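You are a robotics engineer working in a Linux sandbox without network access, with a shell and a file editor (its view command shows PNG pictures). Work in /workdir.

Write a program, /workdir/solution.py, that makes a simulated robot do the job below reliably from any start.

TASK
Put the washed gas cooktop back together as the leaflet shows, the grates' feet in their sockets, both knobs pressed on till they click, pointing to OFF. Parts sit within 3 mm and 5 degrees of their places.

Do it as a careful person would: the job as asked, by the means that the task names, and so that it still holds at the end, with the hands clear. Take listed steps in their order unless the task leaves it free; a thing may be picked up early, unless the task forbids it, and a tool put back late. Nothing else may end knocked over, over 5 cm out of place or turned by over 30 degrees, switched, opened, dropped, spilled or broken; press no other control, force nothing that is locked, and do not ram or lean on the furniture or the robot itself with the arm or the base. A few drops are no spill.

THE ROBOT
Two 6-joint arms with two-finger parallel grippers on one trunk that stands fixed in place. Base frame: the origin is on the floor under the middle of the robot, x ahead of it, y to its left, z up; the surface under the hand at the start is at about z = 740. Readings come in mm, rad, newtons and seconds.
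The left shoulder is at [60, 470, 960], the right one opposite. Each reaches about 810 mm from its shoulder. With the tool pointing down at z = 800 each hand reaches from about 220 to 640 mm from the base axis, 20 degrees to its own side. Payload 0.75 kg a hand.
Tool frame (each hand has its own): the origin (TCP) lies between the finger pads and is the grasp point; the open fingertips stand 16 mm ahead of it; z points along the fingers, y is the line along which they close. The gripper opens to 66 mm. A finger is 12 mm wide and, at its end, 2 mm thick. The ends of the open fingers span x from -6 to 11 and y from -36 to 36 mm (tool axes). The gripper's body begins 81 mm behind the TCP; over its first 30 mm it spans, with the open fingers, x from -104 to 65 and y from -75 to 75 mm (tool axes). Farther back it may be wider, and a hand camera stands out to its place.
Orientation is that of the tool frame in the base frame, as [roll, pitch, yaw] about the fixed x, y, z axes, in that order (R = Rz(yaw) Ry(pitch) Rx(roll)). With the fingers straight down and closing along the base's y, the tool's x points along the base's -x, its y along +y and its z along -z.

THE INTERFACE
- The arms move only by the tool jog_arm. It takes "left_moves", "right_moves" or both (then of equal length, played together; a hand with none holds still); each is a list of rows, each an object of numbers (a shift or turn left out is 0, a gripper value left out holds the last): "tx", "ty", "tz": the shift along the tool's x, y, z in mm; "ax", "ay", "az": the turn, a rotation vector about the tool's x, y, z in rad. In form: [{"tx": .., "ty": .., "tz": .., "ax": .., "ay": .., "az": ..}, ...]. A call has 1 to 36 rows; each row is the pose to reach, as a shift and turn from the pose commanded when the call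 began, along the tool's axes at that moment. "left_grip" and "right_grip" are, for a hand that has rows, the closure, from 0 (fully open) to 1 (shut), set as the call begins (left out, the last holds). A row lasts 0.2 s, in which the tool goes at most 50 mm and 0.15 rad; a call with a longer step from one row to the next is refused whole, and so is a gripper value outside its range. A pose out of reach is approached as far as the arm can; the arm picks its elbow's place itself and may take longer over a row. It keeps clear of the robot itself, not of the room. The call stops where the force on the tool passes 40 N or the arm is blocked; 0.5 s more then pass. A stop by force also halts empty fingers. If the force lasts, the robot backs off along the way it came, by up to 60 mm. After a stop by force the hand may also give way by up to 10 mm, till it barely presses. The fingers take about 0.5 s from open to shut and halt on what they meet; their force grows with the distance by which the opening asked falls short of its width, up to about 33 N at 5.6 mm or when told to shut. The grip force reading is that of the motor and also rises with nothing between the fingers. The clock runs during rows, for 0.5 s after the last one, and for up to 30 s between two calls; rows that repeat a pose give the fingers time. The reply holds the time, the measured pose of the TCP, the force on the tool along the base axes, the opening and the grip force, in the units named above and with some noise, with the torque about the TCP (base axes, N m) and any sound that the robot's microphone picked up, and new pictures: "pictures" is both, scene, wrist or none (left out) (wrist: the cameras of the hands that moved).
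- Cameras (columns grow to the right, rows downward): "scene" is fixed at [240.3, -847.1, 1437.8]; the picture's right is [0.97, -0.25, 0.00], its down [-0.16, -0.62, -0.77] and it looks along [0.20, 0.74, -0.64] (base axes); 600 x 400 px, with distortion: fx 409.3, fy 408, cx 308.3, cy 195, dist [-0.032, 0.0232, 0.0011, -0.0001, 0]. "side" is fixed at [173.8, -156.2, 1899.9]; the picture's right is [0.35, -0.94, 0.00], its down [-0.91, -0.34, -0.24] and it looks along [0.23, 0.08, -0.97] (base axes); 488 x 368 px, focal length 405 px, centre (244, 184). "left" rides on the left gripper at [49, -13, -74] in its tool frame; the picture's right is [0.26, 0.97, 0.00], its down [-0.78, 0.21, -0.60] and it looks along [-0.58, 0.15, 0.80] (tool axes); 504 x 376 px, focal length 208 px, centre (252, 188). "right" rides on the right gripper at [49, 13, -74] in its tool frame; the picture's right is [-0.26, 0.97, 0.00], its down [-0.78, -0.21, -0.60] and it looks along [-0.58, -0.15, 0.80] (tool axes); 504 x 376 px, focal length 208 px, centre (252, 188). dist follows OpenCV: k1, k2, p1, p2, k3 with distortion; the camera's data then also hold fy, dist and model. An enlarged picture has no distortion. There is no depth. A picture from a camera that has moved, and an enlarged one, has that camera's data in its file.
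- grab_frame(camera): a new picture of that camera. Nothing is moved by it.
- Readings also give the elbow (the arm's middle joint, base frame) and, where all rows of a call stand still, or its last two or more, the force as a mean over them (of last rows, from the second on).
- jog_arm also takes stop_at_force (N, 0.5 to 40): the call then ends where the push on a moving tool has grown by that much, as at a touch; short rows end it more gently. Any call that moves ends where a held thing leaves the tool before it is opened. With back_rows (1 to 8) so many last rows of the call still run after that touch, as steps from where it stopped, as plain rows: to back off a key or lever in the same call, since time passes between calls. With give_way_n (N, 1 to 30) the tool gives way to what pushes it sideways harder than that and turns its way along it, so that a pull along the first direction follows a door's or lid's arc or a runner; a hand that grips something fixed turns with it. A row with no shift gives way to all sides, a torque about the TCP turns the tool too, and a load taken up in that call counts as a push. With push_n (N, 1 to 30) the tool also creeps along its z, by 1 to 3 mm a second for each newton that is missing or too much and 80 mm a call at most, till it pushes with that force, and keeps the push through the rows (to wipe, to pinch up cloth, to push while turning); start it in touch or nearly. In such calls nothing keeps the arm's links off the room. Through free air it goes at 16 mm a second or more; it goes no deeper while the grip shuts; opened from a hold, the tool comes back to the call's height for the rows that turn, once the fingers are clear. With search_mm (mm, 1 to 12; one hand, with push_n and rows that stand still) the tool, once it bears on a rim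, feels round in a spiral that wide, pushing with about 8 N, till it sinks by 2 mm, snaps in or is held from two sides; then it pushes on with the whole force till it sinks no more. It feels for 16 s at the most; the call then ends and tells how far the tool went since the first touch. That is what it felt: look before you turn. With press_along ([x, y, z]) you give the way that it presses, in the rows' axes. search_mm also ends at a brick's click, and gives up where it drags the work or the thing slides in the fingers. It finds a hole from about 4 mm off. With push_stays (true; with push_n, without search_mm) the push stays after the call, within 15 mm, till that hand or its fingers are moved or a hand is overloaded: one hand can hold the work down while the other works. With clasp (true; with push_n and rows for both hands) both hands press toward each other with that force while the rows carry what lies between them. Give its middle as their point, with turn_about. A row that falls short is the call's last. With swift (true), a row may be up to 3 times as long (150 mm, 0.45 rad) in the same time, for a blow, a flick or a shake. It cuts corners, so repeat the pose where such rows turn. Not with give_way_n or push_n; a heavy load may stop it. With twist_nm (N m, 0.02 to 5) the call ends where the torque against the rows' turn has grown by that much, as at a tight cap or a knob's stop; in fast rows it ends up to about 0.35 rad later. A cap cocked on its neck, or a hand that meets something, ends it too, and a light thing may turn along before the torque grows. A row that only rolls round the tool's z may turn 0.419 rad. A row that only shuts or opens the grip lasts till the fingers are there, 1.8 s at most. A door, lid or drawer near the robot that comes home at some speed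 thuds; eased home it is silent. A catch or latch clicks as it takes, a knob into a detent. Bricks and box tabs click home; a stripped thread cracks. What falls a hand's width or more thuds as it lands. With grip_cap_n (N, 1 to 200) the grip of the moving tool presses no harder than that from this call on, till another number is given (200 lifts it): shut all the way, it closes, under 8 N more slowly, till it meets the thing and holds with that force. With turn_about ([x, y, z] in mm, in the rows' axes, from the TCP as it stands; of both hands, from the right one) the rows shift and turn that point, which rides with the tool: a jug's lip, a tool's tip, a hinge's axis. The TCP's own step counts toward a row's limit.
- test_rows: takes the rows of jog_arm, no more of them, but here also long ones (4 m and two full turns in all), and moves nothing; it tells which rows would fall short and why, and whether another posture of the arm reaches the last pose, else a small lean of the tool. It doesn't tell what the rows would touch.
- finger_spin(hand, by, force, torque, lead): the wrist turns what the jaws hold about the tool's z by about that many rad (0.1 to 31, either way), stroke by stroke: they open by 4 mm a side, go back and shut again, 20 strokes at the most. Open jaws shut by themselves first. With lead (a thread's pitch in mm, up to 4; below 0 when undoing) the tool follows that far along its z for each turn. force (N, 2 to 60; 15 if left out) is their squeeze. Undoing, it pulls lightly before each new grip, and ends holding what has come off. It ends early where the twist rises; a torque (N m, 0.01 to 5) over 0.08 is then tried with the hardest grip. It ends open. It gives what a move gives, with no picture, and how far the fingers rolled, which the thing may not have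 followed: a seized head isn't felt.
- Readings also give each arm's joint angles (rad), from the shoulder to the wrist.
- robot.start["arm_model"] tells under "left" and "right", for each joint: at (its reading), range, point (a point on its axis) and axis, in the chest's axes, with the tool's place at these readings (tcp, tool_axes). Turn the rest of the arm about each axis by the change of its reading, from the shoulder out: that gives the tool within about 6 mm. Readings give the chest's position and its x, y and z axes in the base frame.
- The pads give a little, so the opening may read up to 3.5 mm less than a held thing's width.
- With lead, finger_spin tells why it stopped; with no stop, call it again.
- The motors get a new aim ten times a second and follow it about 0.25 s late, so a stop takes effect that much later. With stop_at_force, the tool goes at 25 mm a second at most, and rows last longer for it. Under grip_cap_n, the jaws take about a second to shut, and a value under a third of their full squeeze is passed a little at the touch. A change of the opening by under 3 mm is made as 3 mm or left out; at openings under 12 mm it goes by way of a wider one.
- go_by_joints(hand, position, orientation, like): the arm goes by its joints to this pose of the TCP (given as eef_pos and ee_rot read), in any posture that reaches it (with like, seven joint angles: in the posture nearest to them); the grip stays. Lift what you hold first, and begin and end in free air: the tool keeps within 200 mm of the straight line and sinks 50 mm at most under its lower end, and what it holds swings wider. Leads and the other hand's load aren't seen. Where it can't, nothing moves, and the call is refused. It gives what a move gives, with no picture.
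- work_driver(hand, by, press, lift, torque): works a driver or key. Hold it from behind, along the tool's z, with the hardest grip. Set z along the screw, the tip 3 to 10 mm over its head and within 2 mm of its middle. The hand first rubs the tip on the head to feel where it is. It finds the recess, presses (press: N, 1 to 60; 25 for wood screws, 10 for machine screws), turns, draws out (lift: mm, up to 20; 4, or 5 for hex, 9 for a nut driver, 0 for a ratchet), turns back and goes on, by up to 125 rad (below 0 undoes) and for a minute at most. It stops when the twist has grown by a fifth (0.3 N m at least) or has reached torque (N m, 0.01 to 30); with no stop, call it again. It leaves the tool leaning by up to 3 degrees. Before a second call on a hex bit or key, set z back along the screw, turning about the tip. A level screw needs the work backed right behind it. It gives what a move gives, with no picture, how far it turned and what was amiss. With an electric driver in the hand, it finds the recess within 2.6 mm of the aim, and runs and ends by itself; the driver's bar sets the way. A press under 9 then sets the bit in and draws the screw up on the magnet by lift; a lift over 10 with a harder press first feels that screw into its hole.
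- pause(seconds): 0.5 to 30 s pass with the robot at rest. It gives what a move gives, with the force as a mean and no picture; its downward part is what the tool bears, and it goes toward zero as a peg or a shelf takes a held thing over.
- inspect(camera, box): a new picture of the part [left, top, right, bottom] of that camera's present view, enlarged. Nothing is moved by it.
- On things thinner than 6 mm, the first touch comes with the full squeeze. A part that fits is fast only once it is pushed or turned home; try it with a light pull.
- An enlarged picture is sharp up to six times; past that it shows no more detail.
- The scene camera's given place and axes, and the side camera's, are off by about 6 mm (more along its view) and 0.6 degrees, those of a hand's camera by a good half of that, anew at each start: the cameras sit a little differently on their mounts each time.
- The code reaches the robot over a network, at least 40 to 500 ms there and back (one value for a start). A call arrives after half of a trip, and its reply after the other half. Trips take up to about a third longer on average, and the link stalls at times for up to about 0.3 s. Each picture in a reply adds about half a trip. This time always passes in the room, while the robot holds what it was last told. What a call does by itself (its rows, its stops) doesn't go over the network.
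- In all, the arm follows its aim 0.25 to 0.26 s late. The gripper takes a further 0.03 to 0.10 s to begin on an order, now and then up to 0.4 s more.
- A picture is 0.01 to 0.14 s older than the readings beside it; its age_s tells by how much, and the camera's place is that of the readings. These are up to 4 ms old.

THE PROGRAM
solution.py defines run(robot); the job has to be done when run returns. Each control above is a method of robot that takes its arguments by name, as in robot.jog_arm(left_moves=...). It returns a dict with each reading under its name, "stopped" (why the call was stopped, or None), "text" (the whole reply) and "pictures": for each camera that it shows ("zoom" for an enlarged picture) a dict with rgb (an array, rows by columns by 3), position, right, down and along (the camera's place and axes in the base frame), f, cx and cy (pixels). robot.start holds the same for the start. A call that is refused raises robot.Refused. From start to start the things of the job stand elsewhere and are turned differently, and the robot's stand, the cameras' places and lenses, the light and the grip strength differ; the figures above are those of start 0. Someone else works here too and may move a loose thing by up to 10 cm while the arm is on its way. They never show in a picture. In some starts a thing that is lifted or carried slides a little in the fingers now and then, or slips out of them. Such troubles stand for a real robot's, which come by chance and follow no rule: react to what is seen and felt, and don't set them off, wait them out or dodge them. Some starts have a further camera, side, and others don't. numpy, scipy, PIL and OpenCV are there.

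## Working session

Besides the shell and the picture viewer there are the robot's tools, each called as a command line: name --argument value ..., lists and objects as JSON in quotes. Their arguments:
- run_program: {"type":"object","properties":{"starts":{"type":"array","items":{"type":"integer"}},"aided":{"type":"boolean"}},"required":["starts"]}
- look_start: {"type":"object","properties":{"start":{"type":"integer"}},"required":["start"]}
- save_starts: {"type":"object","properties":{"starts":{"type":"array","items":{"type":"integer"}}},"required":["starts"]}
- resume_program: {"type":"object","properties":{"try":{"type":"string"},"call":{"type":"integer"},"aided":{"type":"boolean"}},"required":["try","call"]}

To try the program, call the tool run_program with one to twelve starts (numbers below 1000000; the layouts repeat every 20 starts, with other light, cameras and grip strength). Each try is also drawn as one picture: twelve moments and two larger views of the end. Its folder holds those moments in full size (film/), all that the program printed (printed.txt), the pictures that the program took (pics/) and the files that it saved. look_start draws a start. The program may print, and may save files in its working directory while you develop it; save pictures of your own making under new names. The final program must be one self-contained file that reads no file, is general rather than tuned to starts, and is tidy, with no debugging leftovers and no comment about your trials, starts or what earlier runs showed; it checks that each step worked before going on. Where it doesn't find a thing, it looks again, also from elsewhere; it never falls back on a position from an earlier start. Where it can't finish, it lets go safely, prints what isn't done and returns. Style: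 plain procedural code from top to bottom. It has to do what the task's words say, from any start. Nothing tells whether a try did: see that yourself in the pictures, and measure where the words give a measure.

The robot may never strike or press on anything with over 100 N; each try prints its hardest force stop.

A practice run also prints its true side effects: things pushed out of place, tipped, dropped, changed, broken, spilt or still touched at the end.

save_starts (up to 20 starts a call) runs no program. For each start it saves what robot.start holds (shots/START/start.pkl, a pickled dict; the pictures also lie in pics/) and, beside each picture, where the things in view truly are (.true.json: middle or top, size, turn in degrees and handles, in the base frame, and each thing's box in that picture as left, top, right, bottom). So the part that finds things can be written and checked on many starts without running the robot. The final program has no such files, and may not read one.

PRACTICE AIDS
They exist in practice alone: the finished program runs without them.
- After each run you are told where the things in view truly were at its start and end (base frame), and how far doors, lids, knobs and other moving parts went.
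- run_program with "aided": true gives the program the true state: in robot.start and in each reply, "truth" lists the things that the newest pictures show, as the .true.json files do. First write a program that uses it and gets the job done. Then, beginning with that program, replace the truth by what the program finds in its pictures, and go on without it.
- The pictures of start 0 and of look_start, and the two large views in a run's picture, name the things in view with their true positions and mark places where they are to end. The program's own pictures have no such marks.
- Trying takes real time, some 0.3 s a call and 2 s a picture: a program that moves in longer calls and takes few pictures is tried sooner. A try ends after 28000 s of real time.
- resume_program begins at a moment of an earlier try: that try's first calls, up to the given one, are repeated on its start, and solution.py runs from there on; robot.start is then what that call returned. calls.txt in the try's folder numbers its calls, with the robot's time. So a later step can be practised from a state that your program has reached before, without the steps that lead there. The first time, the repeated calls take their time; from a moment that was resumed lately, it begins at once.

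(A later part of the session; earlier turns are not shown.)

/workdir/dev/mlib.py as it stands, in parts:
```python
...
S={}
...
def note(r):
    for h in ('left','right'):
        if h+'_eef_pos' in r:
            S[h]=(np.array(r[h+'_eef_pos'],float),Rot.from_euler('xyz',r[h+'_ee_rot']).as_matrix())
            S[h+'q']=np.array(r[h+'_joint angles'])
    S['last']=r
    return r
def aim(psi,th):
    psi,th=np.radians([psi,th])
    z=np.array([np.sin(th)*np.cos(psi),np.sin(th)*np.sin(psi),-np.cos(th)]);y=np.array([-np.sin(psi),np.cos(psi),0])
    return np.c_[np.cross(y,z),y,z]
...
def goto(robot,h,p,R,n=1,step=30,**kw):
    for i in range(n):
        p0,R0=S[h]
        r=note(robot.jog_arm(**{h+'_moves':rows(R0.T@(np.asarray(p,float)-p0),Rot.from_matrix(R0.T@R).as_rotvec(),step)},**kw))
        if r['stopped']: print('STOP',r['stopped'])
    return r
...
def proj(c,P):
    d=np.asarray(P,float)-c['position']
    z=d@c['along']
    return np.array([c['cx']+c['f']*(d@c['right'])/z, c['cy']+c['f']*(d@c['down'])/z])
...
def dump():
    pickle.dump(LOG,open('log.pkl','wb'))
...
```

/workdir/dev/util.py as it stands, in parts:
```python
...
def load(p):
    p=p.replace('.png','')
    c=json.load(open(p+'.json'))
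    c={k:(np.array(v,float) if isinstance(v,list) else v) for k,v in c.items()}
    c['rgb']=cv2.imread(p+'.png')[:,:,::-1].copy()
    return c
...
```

```bash
cd /workdir; head -34 runs/003_start0/printed.txt; ls runs/003_start0; python3 - <<'E'
import pickle,cv2,numpy as np
L=pickle.load(open('runs/003_start0/log.pkl','rb'))
ims=[l['pics'][0]['rgb'] for l in L[:9]]
g=np.vstack([np.hstack(ims[r*3:r*3+3]) for r in range(3)])
cv2.imwrite('view/a.png',g[:,:,::-1])
E
```

```text
left 0 [-2.    1.2   1.9  -0.2  -0.28  0.11] [-7.9, 7.4, -4.3] [ 0.89  0.43  0.    0.99 -0.    1.71  0.37]
left 1 [ 0.6   0.3  -0.1   0.02 -0.14  0.12] [-6.7, 7.9, -3.9] [ 0.89  0.44  0.    0.98 -0.    1.72  0.37]
left 2 [ 0.8   0.6   1.4   0.17  0.1  -0.23] [-6.1, 7.6, -4.6] [0.89 0.45 0.   0.97 0.   1.73 0.36]
left 0 [-2.8  -4.2   6.6  -0.48 -0.04  0.12] [1.4, -1.8, 3.1] [ 0.86  0.5   0.    1.21 -0.04  1.25  0.26]
left 1 [ 0.8   0.   -0.9  -0.44 -0.08  0.02] [0.9, -2.0, 2.2] [ 0.85  0.5   0.    1.23 -0.04  1.23  0.25]
left 2 [ 1.7   2.4  -2.6   0.41 -0.25 -0.01] [-3.1, 2.6, -0.6] [ 0.85  0.5   0.    1.23 -0.05  1.24  0.25]
left 0 [ 0.3  -1.8   3.8  -0.16 -0.05 -0.21] [1.1, -1.3, 2.9] [ 0.84  0.51  0.    1.48 -0.03  0.98  0.15]
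left 1 [ 0.1  -1.1  -0.3  -0.2  -0.09 -0.21] [1.8, -0.6, 2.6] [ 0.84  0.51  0.    1.49 -0.03  0.96  0.15]
left 2 [ 0.2   0.5  -1.8  -0.01  0.13  0.07] [-0.4, -0.2, 1.2] [ 0.83  0.52  0.    1.49 -0.03  0.96  0.15]
left 0 [-0.7   4.5  -3.7   0.49  0.43 -0.12] [-5.2, 7.2, 0.0] [ 0.87  0.55  0.    1.44 -0.15  1.06  0.94]
left 1 [-0.1   0.4  -1.2   0.48  0.32  0.46] [-5.3, 7.4, 0.1] [ 0.88  0.56  0.    1.42 -0.15  1.07  0.95]
left 2 [ 1.5  -2.   -0.6  -0.09 -0.08  0.3 ] [0.0, -0.3, 1.3] [ 0.88  0.56  0.    1.42 -0.15  1.06  0.95]
left 0 [-5.4   0.9  -0.6   0.08  0.32 -0.26] [-7.7, 5.6, -0.2] [ 0.67  0.63  0.    1.23 -0.    0.85  0.01]
left 1 [ 1.3  -1.6  -0.5  -0.19 -0.11 -0.46] [-8.5, 5.7, -1.2] [ 0.67  0.65  0.    1.2   0.    0.85 -0.01]
left 2 [ 1.1  -1.3  -0.5  -0.21  0.04 -0.17] [-5.1, 4.7, -0.1] [0.67 0.65 0.   1.19 0.   0.86 0.  ]
left 0 [  0.6    2.3  -18.8    1.4    1.32   0.33] [6.0, -5.2, -2.6] [ 0.67  0.62  0.    1.51 -0.03  0.34  0.04]
left 1 [ 0.7   0.7   1.6  -0.19 -0.35  0.04] [6.0, -5.7, -1.9] [ 0.67  0.58  0.    1.53 -0.02  0.33  0.02]
left 2 [-0.3   1.1   0.3  -0.05  0.05  0.15] [1.9, -3.2, -2.4] [ 0.67  0.58  0.    1.53 -0.01  0.33  0.01]
left 0 [-1.7  -1.8  17.9  -0.87 -1.81  0.04] [-6.6, 7.1, -2.0] [ 0.95  0.6   0.    1.11 -0.05  1.06  0.09]
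left 1 [-1.8  -1.1   1.9  -0.03  0.22 -0.07] [-3.6, 5.9, 0.2] [ 0.94  0.63  0.    1.1  -0.02  1.06  0.07]
left 2 [-0.7  -0.4  -0.3   0.1   0.33 -0.07] [-3.1, 4.2, 0.1] [ 0.94  0.63  0.    1.1  -0.02  1.06  0.07]
left 0 [  5.3   -0.5  -13.1    0.78  -0.12  -0.21] [5.0, -6.1, 0.6] [ 0.97  0.38  0.    1.46 -0.01  1.31  0.97]
left 1 [-0.7   0.9  -1.1   0.09  0.4  -0.09] [5.4, -6.6, 0.2] [0.97 0.35 0.   1.47 0.01 1.33 0.97]
left 2 [-1.7   1.   -0.6   0.21  0.29  0.32] [2.3, -3.6, -0.7] [0.98 0.35 0.   1.47 0.   1.33 0.98]
left 0 [-2.6   0.1  13.1  -1.25 -0.67  0.22] [-5.2, 4.7, -2.3] [ 0.55  0.35  0.    1.44  0.13  1.2  -0.71]
left 1 [ 1.   -0.3  -0.5  -0.29  0.23 -0.16] [-6.6, 3.7, -2.3] [ 0.55  0.38  0.    1.42  0.12  1.2  -0.71]
left 2 [ 1.8   0.1  -0.5  -0.    0.09 -0.12] [-3.0, 2.0, -1.1] [ 0.55  0.38  0.    1.42  0.12  1.2  -0.71]
left [1 0 0] [-0.2  0.   0.1] [ 0.5 -0.2  0. ] [ 1.9  0.3 -0.4] [ 3.2  1.1 -0.2] [5.3 0.7 0.6] [6.8 1.3 0.3]
left [-1  0  0] [0.1 0.  0.1] [ 0.2 -0.1  0.2] [-0.9 -0.4 -2. ] [-2.2 -0.5 -3.6] [-3.4 -0.8 -4.7] [-6.2  0.2 -8.8]
left [0 1 0] [-0.4  0.1 -0.9] [-1.2  0.2 -2.1] [-0.7  1.7 -2.3] [-0.7  4.4 -3.3] [-1.6  5.1 -4.2] [-1.9  6.  -4. ]
left [ 0 -1  0] [-0.3  0.4  0.3] [-0.1  0.6  0.4] [-0.6 -0.8  0.6] [-1.3 -2.3  1. ] [-1.6 -2.9  1.4] [-1.2 -5.1  3.4]
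left [0 0 1] [-0.5 -0.6  0.6] [-0.6 -0.7  1.2] [-0.7 -0.7  2.3] [ 0.1 -1.2  5.1] [ 0.2 -1.1  5.9] [ 0.3 -1.1  6.3]
left [ 0  0 -1] [-0.3 -0.1 -0.1] [-0.2 -0.1  0.1] [ 0.4 -0.3  0.8] [ 1.3 -0.6  0.8] [ 1.7 -0.8  0.8] [ 1.5 -1.2 -0.4]
right 0 [-3.2  -0.8  -2.   -0.58 -0.2  -0.29] [-4.9, -7.8, -3.9] [ 0.89  0.42  0.    1.02 -0.01  1.7   0.37]
calls.txt
film
film.png
log.pkl
pics
printed.txt
solution.py
```

View /workdir/view/a.png

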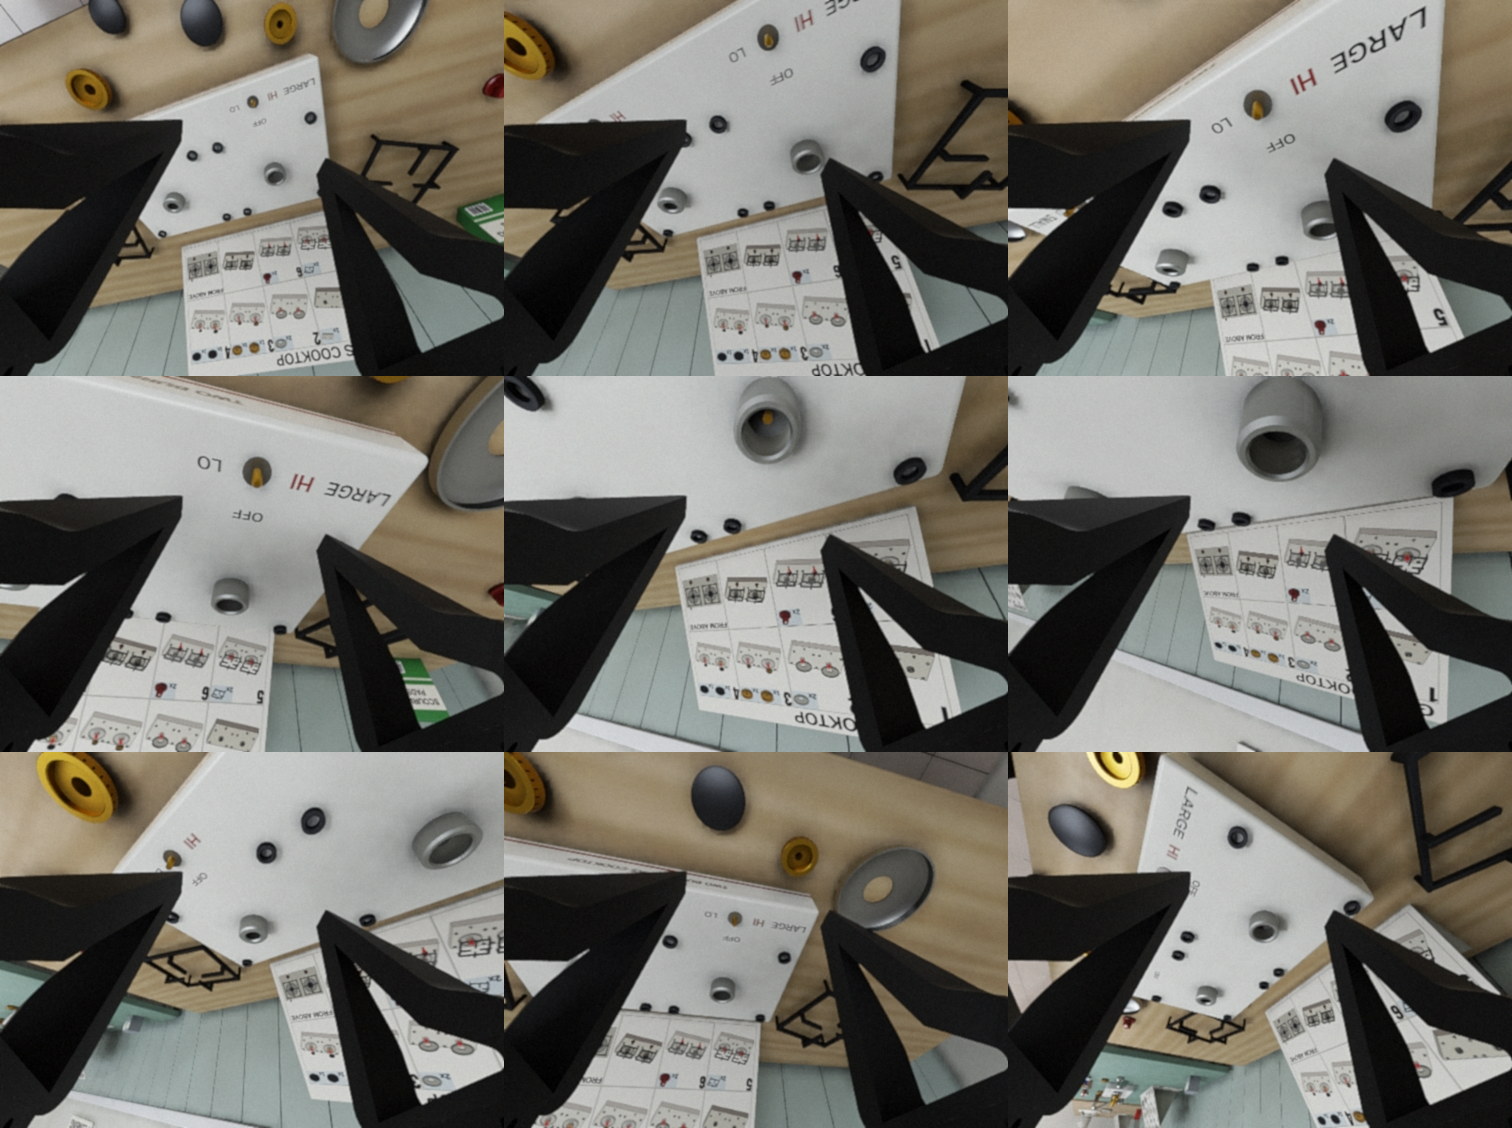

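```bash
cd /workdir; cat > dev/vis0.py <<'E'
import numpy as np, cv2, pickle
from scipy.spatial.transform import Rotation as Rot
from scipy.ndimage import map_coordinates
np.set_printoptions(precision=2,suppress=True,linewidth=200)
def frame(R=np.eye(3),p=(0,0,0)):
    T=np.eye(4);T[:3,:3]=R;T[:3,3]=p;return T
def rz(a): return Rot.from_rotvec([0,0,a]).as_matrix()
def app(T,P): return np.asarray(P)@T[:3,:3].T+T[:3,3]
inv=np.linalg.inv
def twist(x): return frame(Rot.from_rotvec(x[3:]).as_matrix(),x[:3])
def untwist(T): return np.r_[T[:3,3],Rot.from_matrix(T[:3,:3]).as_rotvec()]
def camT(c): return frame(Rot.from_matrix(np.c_[c['right'],c['down'],c['along']]).as_matrix(),c['position'])
def pix(c,P): return P[...,:2]/P[...,2:]*c['f']+[c['cx'],c['cy']]
def lathe(prof,x=0,y=0,n=72):
    a=np.arange(n)*2*np.pi/n
    return np.vstack([np.c_[x+r*np.cos(a),y+r*np.sin(a),np.full(n,z)] for r,z in prof])
def box(lo,hi,r=0):
    if r==0: return np.array([[x,y,z] for x in(lo[0],hi[0]) for y in(lo[1],hi[1]) for z in(lo[2],hi[2])],float)
    d=np.array([[np.cos(a)*np.cos(e),np.sin(a)*np.cos(e),np.sin(e)] for a in np.radians(np.arange(7.5,360,15)) for e in np.radians(np.arange(-82.5,90,15))])
    return np.where(d>0,np.array(hi)-r,np.array(lo)+r)+r*d
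CH={'dark':np.array([1,1,1.])/3,'blue':np.array([0,0,1.]),'white':-np.array([0,0,1.]),'red':np.array([-.4,1,0.]),'steel':np.array([1.,0,-1]),'wood':np.array([-1.,0,1]),'light':-np.array([1,1,1.])/3}
def hull(c,P):
    if P[:,2].min()<8:
        return None
    uv=pix(c,P)
    return uv,cv2.convexHull(uv.astype(np.float32),returnPoints=False,clockwise=False).ravel()
def inside(poly,q,m):
    e=np.roll(poly,-1,0)-poly;l=np.linalg.norm(e,axis=1);k=l>1e-3
    n=np.c_[e[:,1],-e[:,0]][k]/l[k,None]
    return ((q@n.T-(poly[k]*n).sum(1)).max(1)<m)
def samples(c,T,model,mask=None,gap=5):
    H=[];out=[]
    Pc=[app(T,m['pts']) for m in model]
    for P in Pc: H.append(hull(c,P))
    h,w=c['rgb'].shape[:2]
    for k,(m,hh) in enumerate(zip(model,H)):
        if hh is None or not m.get('ch'): continue
        uv,i=hh;j=np.roll(i,-1);e=uv[j]-uv[i];l=np.linalg.norm(e,axis=1);cl=np.r_[0,np.cumsum(l)]
        s=np.arange(0,cl[-1],min(gap*m.get('gap',1),cl[-1]/12));a=np.searchsorted(cl,s,'right')-1;t=(s-cl[a])/l[a]
        q=uv[i[a]]+t[:,None]*e[a];n=np.c_[e[a,1],-e[a,0]]/l[a,None]
        zi,zj=Pc[k][i[a],2],Pc[k][j[a],2];t=t*zi/(t*zi+(1-t)*zj);z=zi+(zj-zi)*t
        ok=(q[:,0]>4)&(q[:,0]<w-4)&(q[:,1]>4)&(q[:,1]<h-4)
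        P=m['pts'][i[a]]*(1-t[:,None])+m['pts'][j[a]]*t[:,None]
        if 'keep' in m: ok&=m['keep'](P,inv(T)[:3,3])
        if not ok.any(): continue
        for k2,h2 in enumerate(H):
            if k2!=k and h2 is not None and model[k2].get('solid',True):
                if m.get('part') is not None and m.get('part')==model[k2].get('part') and not m.get('merge'): continue
                front=(z>Pc[k2][:,2].mean())|(model[k2].get('ch')==m['ch'])
                ok&=~(inside(h2[0][h2[1]],q,2.5)&front)
        if mask is not None and ok.any():
            ok&=~mask(c,q)
        for x in np.flatnonzero(ok): out.append((k,i[a[x]],j[a[x]],t[x],*q[x],*n[x],*P[x]))
    return np.array(out).reshape(-1,11)
def chan(c,name):
    if ('ch',name) not in c:
        c['ch',name]=cv2.GaussianBlur(c['rgb'].astype(np.float32)@CH[name].astype(np.float32),(0,0),0.8)
    return c['ch',name]
def measure(c,model,s,reach):
    d=np.arange(-reach-1,reach+1.01,0.5)
    q=s[:,None,4:6]+d[None,:,None]*s[:,None,6:8]-0.5
    tg=np.c_[-s[:,7],s[:,6]][:,None]
    prof=np.zeros(q.shape[:2])
    names=np.array([model[int(k)]['ch'] for k in s[:,0]])
    for nm in set(names):
        k=names==nm
        for o in(-1,0,1):
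            qq=q[k]+o*tg[k]
            prof[k]+=map_coordinates(chan(c,nm),[qq[...,1],qq[...,0]],order=1,mode='nearest')/3
    g=prof[:,2:]-prof[:,:-2];d=d[1:-1]
    a=np.argmax((g*(1-0.4*(d/reach)**2))[:,1:-1],1)+1;r=np.arange(len(s))
    for _ in range(2):
        a=np.clip(a+(g[r,a+1]>g[r,a])-1*(g[r,a-1]>g[r,a]),1,len(d)-2)
    g0,gm,gp=g[r,a],g[r,a-1],g[r,a+1]
    off=d[a]+0.5*np.clip(0.5*(gm-gp)/np.minimum(gm-2*g0+gp,-1e-6),-1,1)
    return off,np.where((g0>=gm)&(g0>=gp),g0,0)
def shift_search(c,T,model,mask,R=35,rolls=(0,)):
    best=(-1,None)
    for roll in rolls:
        T1=frame(rz(roll))@T
        s=samples(c,T1,model,mask)
        sc=np.zeros((2*R+1,2*R+1))
        G={}
        for x in s:
            nm=model[int(x[0])]['ch']
            if nm not in G:
                im=cv2.GaussianBlur(chan(c,nm),(0,0),1.5)
                gx,gy=cv2.Sobel(im,cv2.CV_32F,1,0)/8,cv2.Sobel(im,cv2.CV_32F,0,1)/8
                m=np.hypot(gx,gy)+6
                G[nm]=np.pad(gx/m,R),np.pad(gy/m,R)
            u,v=int(x[4]),int(x[5])
            sc+=np.maximum(0,G[nm][0][v:v+2*R+1,u:u+2*R+1]*x[6]+G[nm][1][v:v+2*R+1,u:u+2*R+1]*x[7])**2
        v,u=np.unravel_index(sc.argmax(),sc.shape)
        if sc.max()/len(s)>best[0]:
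            m=(s[:,4:6].mean(0)-[c['cx'],c['cy']])/c['f'];a=np.r_[m,1];b=np.r_[m+np.array([u-R,v-R])/c['f'],1]
            a/=np.linalg.norm(a);b/=np.linalg.norm(b)
            best=(sc.max()/len(s),frame(Rot.from_rotvec(np.cross(a,b)).as_matrix())@T1)
    return best[1]
def fit(pics,T,model,mask=None,reaches=(12,8,5,3,3),sig=(10,0.05),thr=3):
    T0=T.copy()
    for reach in reaches:
        obs=[]
        for c in pics:
            s=samples(c,T,model,mask)
            if len(s)==0: continue
            off,g=measure(c,model,s,reach)
            k=g>thr
            obs.append((c,s[k],s[k,4:6]+off[k,None]*s[k,6:8],len(s)))
        for it in range(4):
            Js=[];rs=[]
            for c,s,q,_ in obs:
                P=app(T,s[:,8:11]);n=s[:,6:8]
                rs.append(((q-pix(c,P))*n).sum(1))
                g=np.c_[n,-(n*P[:,:2]).sum(1)/P[:,2]]*c['f']/P[:,2:]
                Js.append(np.c_[g,np.cross(P,g)])
            J=np.vstack(Js);r=np.concatenate(rs)
            w=1/(1+(r/max(0.5,reach/(3+it)))**2)**2
            W=np.diag(np.repeat(1/np.array(sig)**2,3))
            T=twist(np.linalg.solve(J.T@(J*w[:,None])+W,J.T@(w*r)-W@untwist(T@inv(T0))))@T
    return T,obs,(np.abs(r)<1).sum()/sum(o[3] for o in obs),np.median(np.abs(r))
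def draw(c,T,model,mask=None,k=1):
    im=cv2.resize(c['rgb'],None,fx=k,fy=k,interpolation=cv2.INTER_CUBIC)
    for x in samples(c,T,model,mask): cv2.circle(im,(int((x[4]*k-.5)*16),int((x[5]*k-.5)*16)),12,(0,255,0),-1,cv2.LINE_AA,4)
    return im
def tile(ims,n,name):
    H=max(i.shape[0] for i in ims); W=max(i.shape[1] for i in ims)
    g=np.zeros(((len(ims)+n-1)//n*H,n*W,3),np.uint8)
    for k,i in enumerate(ims): g[k//n*H:k//n*H+i.shape[0],k%n*W:k%n*W+i.shape[1]]=i
    cv2.imwrite(name,g[:,:,::-1])
E
cat > dev/t2.py <<'E'
import sys; sys.path.insert(0,'dev')
from vis0 import *
from scipy.optimize import least_squares
L=pickle.load(open('runs/003_start0/log.pkl','rb'))
G=dict(bx=100,by=20,sp=76.5,sr=9,sh=7,sc=.5,pr=19,ph=24,pc=2,kx=100,ky=-108,dr=9,dh=1,tr=3,th=16,tc=1,W=130,H=60,er=4)
def model(G):
    g=type('g',(),G);M=[]
    for s in(-1,1):
        for a in(-1,1):
            for b in(-1,1):
                M.append(dict(pts=lathe([(g.sr,0),(g.sr,g.sh-g.sc),(g.sr-g.sc,g.sh)],s*g.bx+a*g.sp,g.by+b*g.sp),ch='dark'))
        M.append(dict(pts=lathe([(g.pr,0),(g.pr,g.ph-g.pc),(g.pr-g.pc,g.ph)],s*g.bx,g.by),ch='dark'))
        M.append(dict(pts=lathe([(g.dr,0),(g.dr,g.dh)],s*g.kx,g.ky),ch='dark',solid=False))
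        M.append(dict(pts=lathe([(g.tr,0),(g.tr,g.th-g.tc),(g.tr-g.tc,g.th)],s*g.kx,g.ky),ch='blue'))
    M.append(dict(pts=box((-200,-g.W,-g.H),(200,g.W,0),g.er),ch='white',solid=False,gap=3,keep=lambda P,e:P[:,2]>-8))
    return M
def fmask(l):
    w=l['pics'][0]
    if 'm' not in l:
        m=np.min([cv2.GaussianBlur(x['pics'][0]['rgb'].max(2),(0,0),1)<80 for x in L if x['hand']==l['hand']],0)
        l['m']=cv2.dilate(m.astype(np.uint8),np.ones((9,9),np.uint8))
    def f(c,q):
        q=(q-[c['cx'],c['cy']])/c['f']*w['f']+[w['cx'],w['cy']]
        return l['m'][np.clip(q[:,1].astype(int),0,375),np.clip(q[:,0].astype(int),0,503)]>0
    return f
if __name__=='__main__':
    C=frame(rz(np.radians(-89)),(505,-2,800))
    M=model(G);ims=[]
    for l in L:
        c=l['pics'][0];T=inv(camT(c))@C
        T=shift_search(c,T,M,fmask(l),rolls=(-.06,-.03,0,.03,.06))
        T,obs,sc,md=fit([c],T,M,fmask(l))
        l['T']=T
        E=C@inv(T);print(l['hand'],E[:3,3]-c['position'],np.degrees(Rot.from_matrix(E[:3,:3]@camT(c)[:3,:3].T).as_rotvec()),round(sc,2),round(md,2))
        ims.append(draw(c,T,M,fmask(l)))
    tile(ims[9:],3,'view/a.png')
    pickle.dump([l['T'] for l in L],open('dev/T3.pkl','wb'))
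E
python3 dev/t2.py
```

```text
left [ 1.28 -0.07 -3.23] [ 1.31 -0.51 -1.61] 0.8 0.42
left [-3.17 -2.2  -5.45] [ 2.04 -1.67 -2.17] 0.71 0.47
left [-1.93 -2.37 -3.89] [ 2.01 -1.03 -2.63] 0.7 0.49
left [-4.22  1.71 -3.11] [ 1.36 -1.03 -2.51] 0.67 0.32
left [ 1.69 -2.16  0.26] [ 2.31  0.61 -2.4 ] 0.76 0.27
left [-0.8  -3.24  1.79] [ 2.57  0.5  -2.7 ] 0.77 0.25
left [-0.54 -4.11 -1.03] [ 2.45 -1.08 -2.28] 0.67 0.45
left [-2.41  0.8  -5.57] [ 1.49 -1.2  -2.42] 0.8 0.39
left [-1.35 -4.67 -3.82] [ 2.09 -0.21 -2.44] 0.71 0.4
right [-4.12 -2.47  2.8 ] [ 1.78  0.48 -1.16] 0.81 0.29
right [-8.51 -0.65  1.67] [ 1.81  0.04 -1.59] 0.8 0.37
right [-8.51  0.18  2.28] [ 1.65  0.06 -2.1 ] 0.72 0.33
right [-8.92  0.92  2.95] [ 1.61  0.07 -1.92] 0.71 0.28
right [-4.19 -0.45  5.39] [ 2.12  1.78 -1.84] 0.77 0.3
right [-5.74 -1.68  5.25] [ 2.39  1.8  -1.94] 0.66 0.32
right [-9.43 -1.18  3.69] [ 1.66  0.56 -1.45] 0.71 0.37
right [-6.96  0.31  3.12] [ 1.11  0.28 -1.68] 0.82 0.33
right [-6.39 -1.37 -0.62] [ 2.   -0.15 -1.82] 0.7 0.29
```

View /workdir/view/a.png

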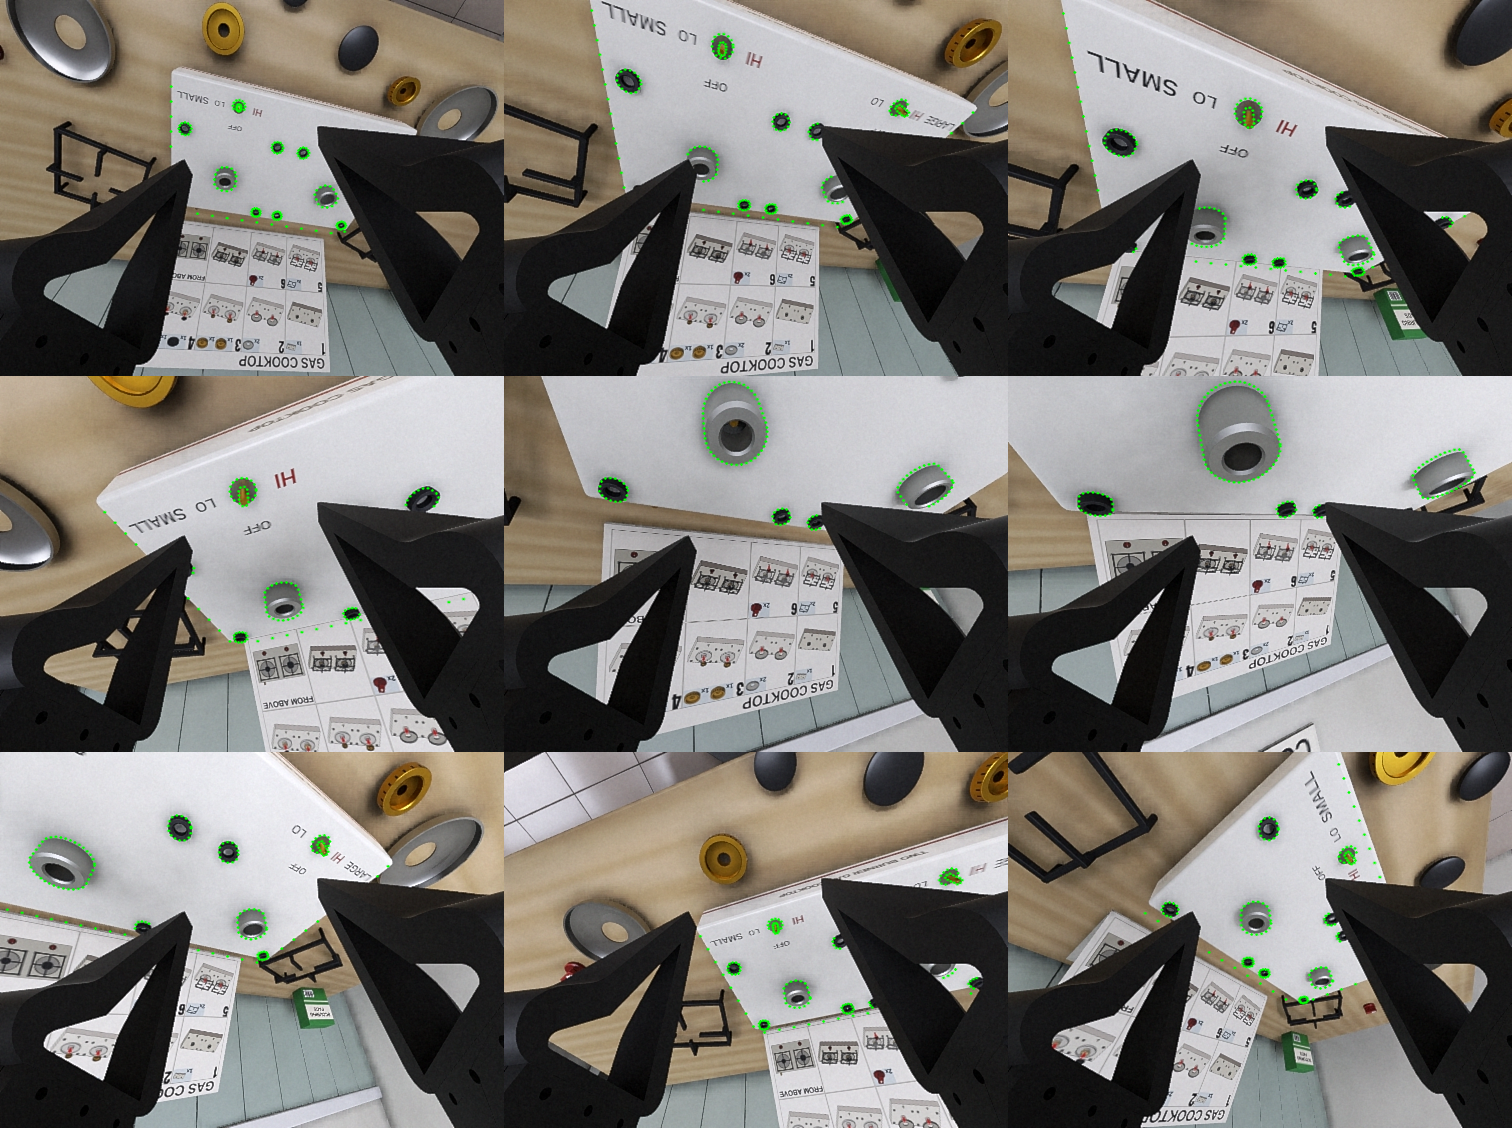

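```bash
cd /workdir; cat > dev/ba.py <<'E'
from vis0 import *
from scipy.optimize import least_squares
from scipy.sparse import lil_matrix
def bundle(views,model,G,free,reaches=(8,5,3,3),thr=4,bias=True):
    """views: list of dict(pics,T,mask)"""
    G=dict(G)
    for reach in reaches:
        M=model(G);O=[]
        for v in views:
            o=[]
            for c in v['pics']:
                s=samples(c,v['T'],M,v.get('mask'))
                if len(s)==0: continue
                off,g=measure(c,M,s,reach);k=g>thr
                o.append((c,s[k],s[k,4:6]+off[k,None]*s[k,6:8]))
            O.append(o)
        st=np.r_[0,np.cumsum([len(m['pts']) for m in M])]
        def res(x):
            G1=dict(G);G1.update(zip(free,x));A=np.vstack([m['pts'] for m in model(G1)]);out=[]
            for k,(v,o) in enumerate(zip(views,O)):
                T=twist(x[len(free)+6*k:][:6]*[1,1,1,.01,.01,.01])@v['T']
                for c,s,q in o:
                    b=st[s[:,0].astype(int)];P=A[b+s[:,1].astype(int)]*(1-s[:,3:4])+A[b+s[:,2].astype(int)]*s[:,3:4]
                    out.append(((q-pix(c,app(T,P)))*s[:,6:8]).sum(1))
            return np.r_[np.concatenate(out),(x-x0)*0.05]
        x0=np.r_[[G[k] for k in free],np.zeros(6*len(views))]
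        x=x0.copy();nf=len(free)
        n=[sum(len(s) for c,s,q in o) for o in O];cs=np.r_[0,np.cumsum(n)]
        for it in range(6):
            r=res(x);J=np.zeros((len(r),len(x)))
            for i in range(nf):
                d=x.copy();d[i]+=1e-3;J[:,i]=(res(d)-r)/1e-3
            for i in range(6):
                d=x.copy();d[nf+i::6]+=1e-3;col=(res(d)-r)/1e-3
                for k in range(len(views)): J[cs[k]:cs[k+1],nf+6*k+i]=col[cs[k]:cs[k+1]];J[cs[-1]+nf+6*k+i,nf+6*k+i]=.05
            w=1/(1+(r/max(.5,reach/(2+it)))**2)**2;w[cs[-1]:]=1
            x-=np.linalg.solve(J.T@(J*w[:,None]),J.T@(w*r))
        G.update(zip(free,x))
        for k,v in enumerate(views): v['T']=twist(x[nf+6*k:][:6]*[1,1,1,.01,.01,.01])@v['T']
        print(reach,len(r),round(np.median(abs(r)),3),{k:round(float(G[k]),2) for k in free})
    return G
E
cat > dev/t3.py <<'E'
import sys; sys.path.insert(0,'dev')
from t2 import *
from ba import bundle
Ts=pickle.load(open('dev/T3.pkl','rb'))
G.update(W=125,by=30,ky=-98)
V=[dict(pics=l['pics'][1:],T=T@frame(p=(0,-10,0)),mask=fmask(l)) for l,T in zip(L,Ts)]
G=bundle(V,model,G,[k for k in G if k not in('H','bx')],reaches=(8,5,3,3,3))
C=frame(rz(np.radians(-89)),(500,-2,800))
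for l,v in zip(L,V):
    c=l['pics'][0];E=C@inv(v['T'])
    T1=fit([c],v['T'],model(G),v['mask'])[0];E1=C@inv(T1)
    print(l['hand'],E[:3,3]-c['position'],np.degrees(Rot.from_matrix(E[:3,:3]@camT(c)[:3,:3].T).as_rotvec()),'wide',E1[:3,3]-E[:3,3],np.degrees(untwist(E1@inv(E))[3:]))
pickle.dump([v['T'] for v in V],open('dev/T3b.pkl','wb'))
E
python3 dev/t3.py
```

```text
8 5227 0.169 {'by': 30.08, 'sp': 76.99, 'sr': 9.34, 'sh': 6.7, 'sc': 0.36, 'pr': 19.0, 'ph': 21.84, 'pc': 2.07, 'kx': 100.03, 'ky': -96.87, 'dr': 8.86, 'dh': 1.95, 'tr': 2.64, 'th': 20.86, 'tc': 5.9, 'W': 124.92, 'er': 4.9}
5 5145 0.15 {'by': 30.04, 'sp': 76.98, 'sr': 9.34, 'sh': 6.68, 'sc': 0.31, 'pr': 19.01, 'ph': 21.89, 'pc': 2.09, 'kx': 100.02, 'ky': -96.86, 'dr': 8.93, 'dh': 1.87, 'tr': 2.64, 'th': 23.78, 'tc': 5.34, 'W': 124.88, 'er': 4.92}
3 5123 0.14 {'by': 30.07, 'sp': 76.98, 'sr': 9.34, 'sh': 6.7, 'sc': 0.3, 'pr': 19.0, 'ph': 21.95, 'pc': 2.14, 'kx': 100.03, 'ky': -96.85, 'dr': 8.93, 'dh': 1.91, 'tr': 2.64, 'th': 24.43, 'tc': 5.23, 'W': 124.88, 'er': 4.9}
3 5124 0.139 {'by': 30.08, 'sp': 76.98, 'sr': 9.34, 'sh': 6.7, 'sc': 0.3, 'pr': 19.0, 'ph': 21.95, 'pc': 2.14, 'kx': 100.03, 'ky': -96.85, 'dr': 8.93, 'dh': 1.94, 'tr': 2.62, 'th': 24.56, 'tc': 5.07, 'W': 124.88, 'er': 4.9}
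3 5129 0.139 {'by': 30.08, 'sp': 76.98, 'sr': 9.34, 'sh': 6.69, 'sc': 0.3, 'pr': 19.0, 'ph': 21.95, 'pc': 2.13, 'kx': 100.03, 'ky': -96.86, 'dr': 8.93, 'dh': 1.94, 'tr': 2.61, 'th': 24.62, 'tc': 4.96, 'W': 124.87, 'er': 4.89}
left [ 2.84 -2.68 -4.97] [ 1.7  -1.16 -1.5 ] wide [-1.06 -1.03 -0.11] [ 0.17 -0.04  0.11]
left [ 3.09 -1.83 -4.83] [ 1.97 -1.25 -2.15] wide [ 0.55 -0.06  0.65] [0.01 0.19 0.01]
left [ 2.82 -1.68 -4.81] [ 1.92 -1.16 -2.66] wide [-0.43 -0.17 -0.2 ] [ 0.   -0.22 -0.03]
left [ 2.32  1.11 -5.27] [ 1.86 -1.19 -2.58] wide [-0.55  0.07 -0.25] [ 0.02 -0.21 -0.1 ]
left [ 2.34 -1.92 -3.6 ] [ 2.41 -1.24 -2.31] wide [-0.59 -0.15 -0.21] [-0.03 -0.19  0.09]
left [ 1.29 -2.85 -2.59] [ 2.57 -1.38 -2.6 ] wide [ 0.23 -0.16  0.39] [0.11 0.22 0.02]
left [ 3.31 -3.29 -4.19] [ 2.02 -1.67 -2.08] wide [ 0.35 -0.22  0.45] [ 0.11  0.17 -0.04]
left [ 2.55  0.69 -6.38] [ 1.47 -1.36 -2.32] wide [-1.4   0.2  -1.47] [ 0.16 -0.31 -0.2 ]
left [ 0.89 -4.05 -3.7 ] [ 2.12 -0.82 -2.31] wide [-0.01 -0.47 -0.14] [0.12 0.06 0.11]
right [-2.84 -0.63  1.49] [ 1.55 -0.09 -1.3 ] wide [ 0.24 -0.64  0.5 ] [0.12 0.07 0.03]
right [-3.12 -0.56  1.31] [ 1.85  0.13 -1.65] wide [-0.19  0.07 -0.04] [ 0.02 -0.07 -0.03]
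right [-3.22 -0.44  1.26] [ 1.81 -0.07 -2.01] wide [-0.17 -0.   -0.16] [ 0.   -0.08  0.02]
right [-2.66  1.19  2.16] [ 1.57 -0.05 -1.84] wide [-0.22 -0.37 -0.19] [0.03 0.02 0.01]
right [-3.2  -0.5   0.94] [ 2.22  0.01 -1.8 ] wide [0.14 0.13 0.39] [-0.04  0.09  0.  ]
right [-3.32 -1.6   0.83] [ 2.44  0.12 -1.9 ] wide [-0.    0.08  0.1 ] [-0.05  0.03 -0.03]
right [-4.44 -1.79  1.58] [ 2.15  0.43 -1.66] wide [0.31 0.17 0.35] [-0.09  0.14  0.03]
right [-2.    0.04  2.68] [ 1.28  0.14 -1.74] wide [0.23 0.53 0.03] [-0.05  0.07 -0.08]
right [-2.48 -1.81  0.15] [ 2.   -0.34 -1.93] wide [-0.25  0.33  0.  ] [-0.11 -0.02 -0.01]
```

```bash
cd /workdir; cat >> dev/mlib.py <<'E'
def frame(R=np.eye(3),p=(0,0,0)):
    T=np.eye(4);T[:3,:3]=R;T[:3,3]=p;return T
ARM={}
JI=[0,1,3,4,5,6]
def setarm(s):
    for h,m in s['arm_model'].items():
        ax=np.array(m['axis'])[JI]
        ARM[h]=(np.array(m['at'])[JI],np.array(m['point'])[JI]+[0,0,960],ax/np.linalg.norm(ax,axis=1)[:,None],frame(Rot.from_matrix(np.array(m['tool_axes']).T).as_matrix(),np.array(m['tcp'])+[0,0,960]))
def fk(h,q):
    at,pt,ax,T0=ARM[h];T=np.eye(4);A=[];P=[]
    Rs=Rot.from_rotvec(ax*(q-at)[:,None]).as_matrix()
    for R,p,a in zip(Rs,pt,ax):
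        A.append(T[:3,:3]@a);P.append(T[:3,:3]@p+T[:3,3])
        T=T@frame(R,p-R@p)
    T=T@T0;A=np.array(A)
    return T,np.vstack([np.cross(A,T[:3,3]-np.array(P)).T,A.T])
def diff(A,B):
    return np.r_[A[:3,3]-B[:3,3],Rot.from_matrix(A[:3,:3]@B[:3,:3].T).as_rotvec()]
def ik(h,T,q):
    q=np.array(q,float)
    for i in range(30):
        F,J=fk(h,q);d=np.linalg.solve(J,diff(T,F));q+=d*min(1,0.3/abs(d).max())
        if abs(d).max()<1e-6: break
    return q
def pose(h): return frame(S[h][1],S[h][0])
def rel(A,B):
    D=np.linalg.inv(A)@B
    return dict(zip(('tx','ty','tz','ax','ay','az'),map(float,np.r_[D[:3,3],Rot.from_matrix(D[:3,:3]).as_rotvec()])))
E
cat > dev/e2.py <<'E'
def run(robot):
    note(robot.start);setarm(robot.start)
    rng=np.random.default_rng(1)
    D=[]
    for h,sg in (('left',1),('right',-1)):
      for p,psi,th in (([560,110,900],-36,25),([350,300,880],-30,10)):
        R=aim(sg*psi,th);p=np.array(p)*[1,sg,1]
        r=note(robot.go_by_joints(hand=h,position=list(map(float,p)),orientation=list(map(float,Rot.from_matrix(R).as_euler('xyz')))))
        C=frame(R,p);q0=ik(h,C,S[h+'q'][JI]);qc=q0.copy()
        def rec(tag):
            D.append((h,tag,qc.copy(),ik(h,pose(h),qc),S[h+'q'][JI],S['last'][h+'_wrist_force'],S['last'][h+'_torque'],S['last']['time']))
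        rec('go')
        def go(qs):
            nonlocal C,qc
            Ts=[fk(h,q)[0] for q in qs]
            note(robot.jog_arm(**{h+'_moves':[rel(C,T) for T in Ts]}));C=Ts[-1];qc=qs[-1].copy()
        note(robot.pause(seconds=3));rec('wait')
        for s in (1,-1,1):
            for k in range(12):
                go([qc+s*0.003]);rec('ramp')
        note(robot.pause(seconds=3));rec('wait')
        for k in range(10):
            go([q0+rng.normal(size=6)*0.02]);rec('rand')
            go([q0]);rec('back')
        for k in range(4):
            go([q0+rng.normal(size=6)*0.02]);rec('rand')
            go([q0+(-1)**i*0.02*(1-i/11) for i in range(12)]);rec('dither')
      goto(robot,h,[300,sg*480,1100],aim(0,0))
    pickle.dump(D,open('D.pkl','wb'))
E
cat dev/mlib.py dev/e2.py > solution.py
```

```text
(no output)
```

run_program --starts '[0]'

```text
start 0: the program crashed; ended at 62 s after 61 calls; force stops 0; side effects: none; picture: runs/004_start0/film.png
truly, at the start (base frame, mm): gas cooktop middle [512.0, -2.0, 782.0], turned -89.0 degrees; drip bowl middle [353.0, 293.0, 750.0], turned 105.0 degrees; large burner head middle [318.0, -143.0, 753.0], turned 168.0 degrees; large burner cap middle [293.0, 59.0, 747.0], turned 57.0 degrees; pan grate middle [652.0, 339.0, 768.0], turned 66.0 degrees; drip bowl middle [374.0, -361.0, 750.0], turned -105.0 degrees; small burner head middle [328.0, 161.0, 753.0], turned -77.0 degrees; small burner cap middle [249.0, -58.0, 747.0], turned 134.0 degrees; pan grate middle [615.0, -345.0, 768.0], turned 165.0 degrees; burner knob middle [520.0, 501.0, 753.0], turned 80.0 degrees; burner knob middle [420.0, -483.0, 753.0], turned 20.0 degrees
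truly, at the end (base frame, mm): gas cooktop middle [512.0, -2.0, 782.0], turned -89.0 degrees; drip bowl middle [353.0, 293.0, 750.0], turned 105.0 degrees; large burner head middle [318.0, -143.0, 753.0], turned 168.0 degrees; large burner cap middle [293.0, 59.0, 747.0], turned 57.0 degrees; pan grate middle [652.0, 339.0, 768.0], turned 66.0 degrees; drip bowl middle [374.0, -361.0, 750.0], turned -105.0 degrees; small burner head middle [328.0, 161.0, 753.0], turned -77.0 degrees; small burner cap middle [249.0, -58.0, 747.0], turned 134.0 degrees; pan grate middle [615.0, -345.0, 768.0], turned 165.0 degrees; burner knob middle [520.0, 501.0, 753.0], turned 80.0 degrees; burner knob middle [420.0, -483.0, 753.0], turned 20.0 degrees; leaflet middle [824.0, -2.0, 873.0], turned -89.0 degrees
Traceback (most recent call last):
  File "solution.py", line 100, in run
    go([q0+(-1)**i*0.02*(1-i/11) for i in range(12)]);rec('dither')
    ~~^^^^^^^^^^^^^^^^^^^^^^^^^^^^^^^^^^^^^^^^^^^^^^^
  File "solution.py", line 89, in go
    note(robot.jog_arm(**{h+'_moves':[rel(C,T) for T in Ts]}));C=Ts[-1];qc=qs[-1].copy()
         ~~~~~~~~~~~~~^^^^^^^^^^^^^^^^^^^^^^^^^^^^^^^^^^^^^^^
Refused: row 2 steps farther than a row can; nothing moved
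```

```bash
cd /workdir; sed -i 's/(-1)\*\*i\*0.02\*(1-i\/11)/(-1)**i*0.014*(1-i\/11)/; s/size=6)\*0.02/size=6)*0.015/' dev/e2.py; sed -i 's/Ts=\[fk(h,q)\[0\] for q in qs\]/qs=[(qc*2+qs[0])\/3,(qc+2*qs[0])\/3]+qs if abs(qs[0]-qc).max()>0.005 else qs;Ts=[fk(h,q)[0] for q in qs]/' dev/e2.py; cat dev/mlib.py dev/e2.py > solution.py
```

```text
(no output)
```

run_program --starts '[0]' --aided true

```text
start 0: the program ran to its end; ended at 357 s after 270 calls; force stops 0; side effects: none; picture: runs/005_start0/film.png
truly, at the start (base frame, mm): gas cooktop middle [512.0, -2.0, 782.0], turned -89.0 degrees; drip bowl middle [353.0, 293.0, 750.0], turned 105.0 degrees; large burner head middle [318.0, -143.0, 753.0], turned 168.0 degrees; large burner cap middle [293.0, 59.0, 747.0], turned 57.0 degrees; pan grate middle [652.0, 339.0, 768.0], turned 66.0 degrees; drip bowl middle [374.0, -361.0, 750.0], turned -105.0 degrees; small burner head middle [328.0, 161.0, 753.0], turned -77.0 degrees; small burner cap middle [249.0, -58.0, 747.0], turned 134.0 degrees; pan grate middle [615.0, -345.0, 768.0], turned 165.0 degrees; burner knob middle [520.0, 501.0, 753.0], turned 80.0 degrees; burner knob middle [420.0, -483.0, 753.0], turned 20.0 degrees
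truly, at the end (base frame, mm): gas cooktop middle [512.0, -2.0, 782.0], turned -89.0 degrees; drip bowl middle [353.0, 293.0, 750.0], turned 105.0 degrees; large burner head middle [318.0, -143.0, 753.0], turned 168.0 degrees; large burner cap middle [293.0, 59.0, 747.0], turned 57.0 degrees; pan grate middle [652.0, 339.0, 768.0], turned 66.0 degrees; drip bowl middle [374.0, -361.0, 750.0], turned -105.0 degrees; small burner head middle [328.0, 161.0, 753.0], turned -77.0 degrees; small burner cap middle [249.0, -58.0, 747.0], turned 134.0 degrees; pan grate middle [615.0, -345.0, 768.0], turned 165.0 degrees; burner knob middle [520.0, 501.0, 753.0], turned 80.0 degrees; burner knob middle [420.0, -483.0, 753.0], turned 20.0 degrees
```

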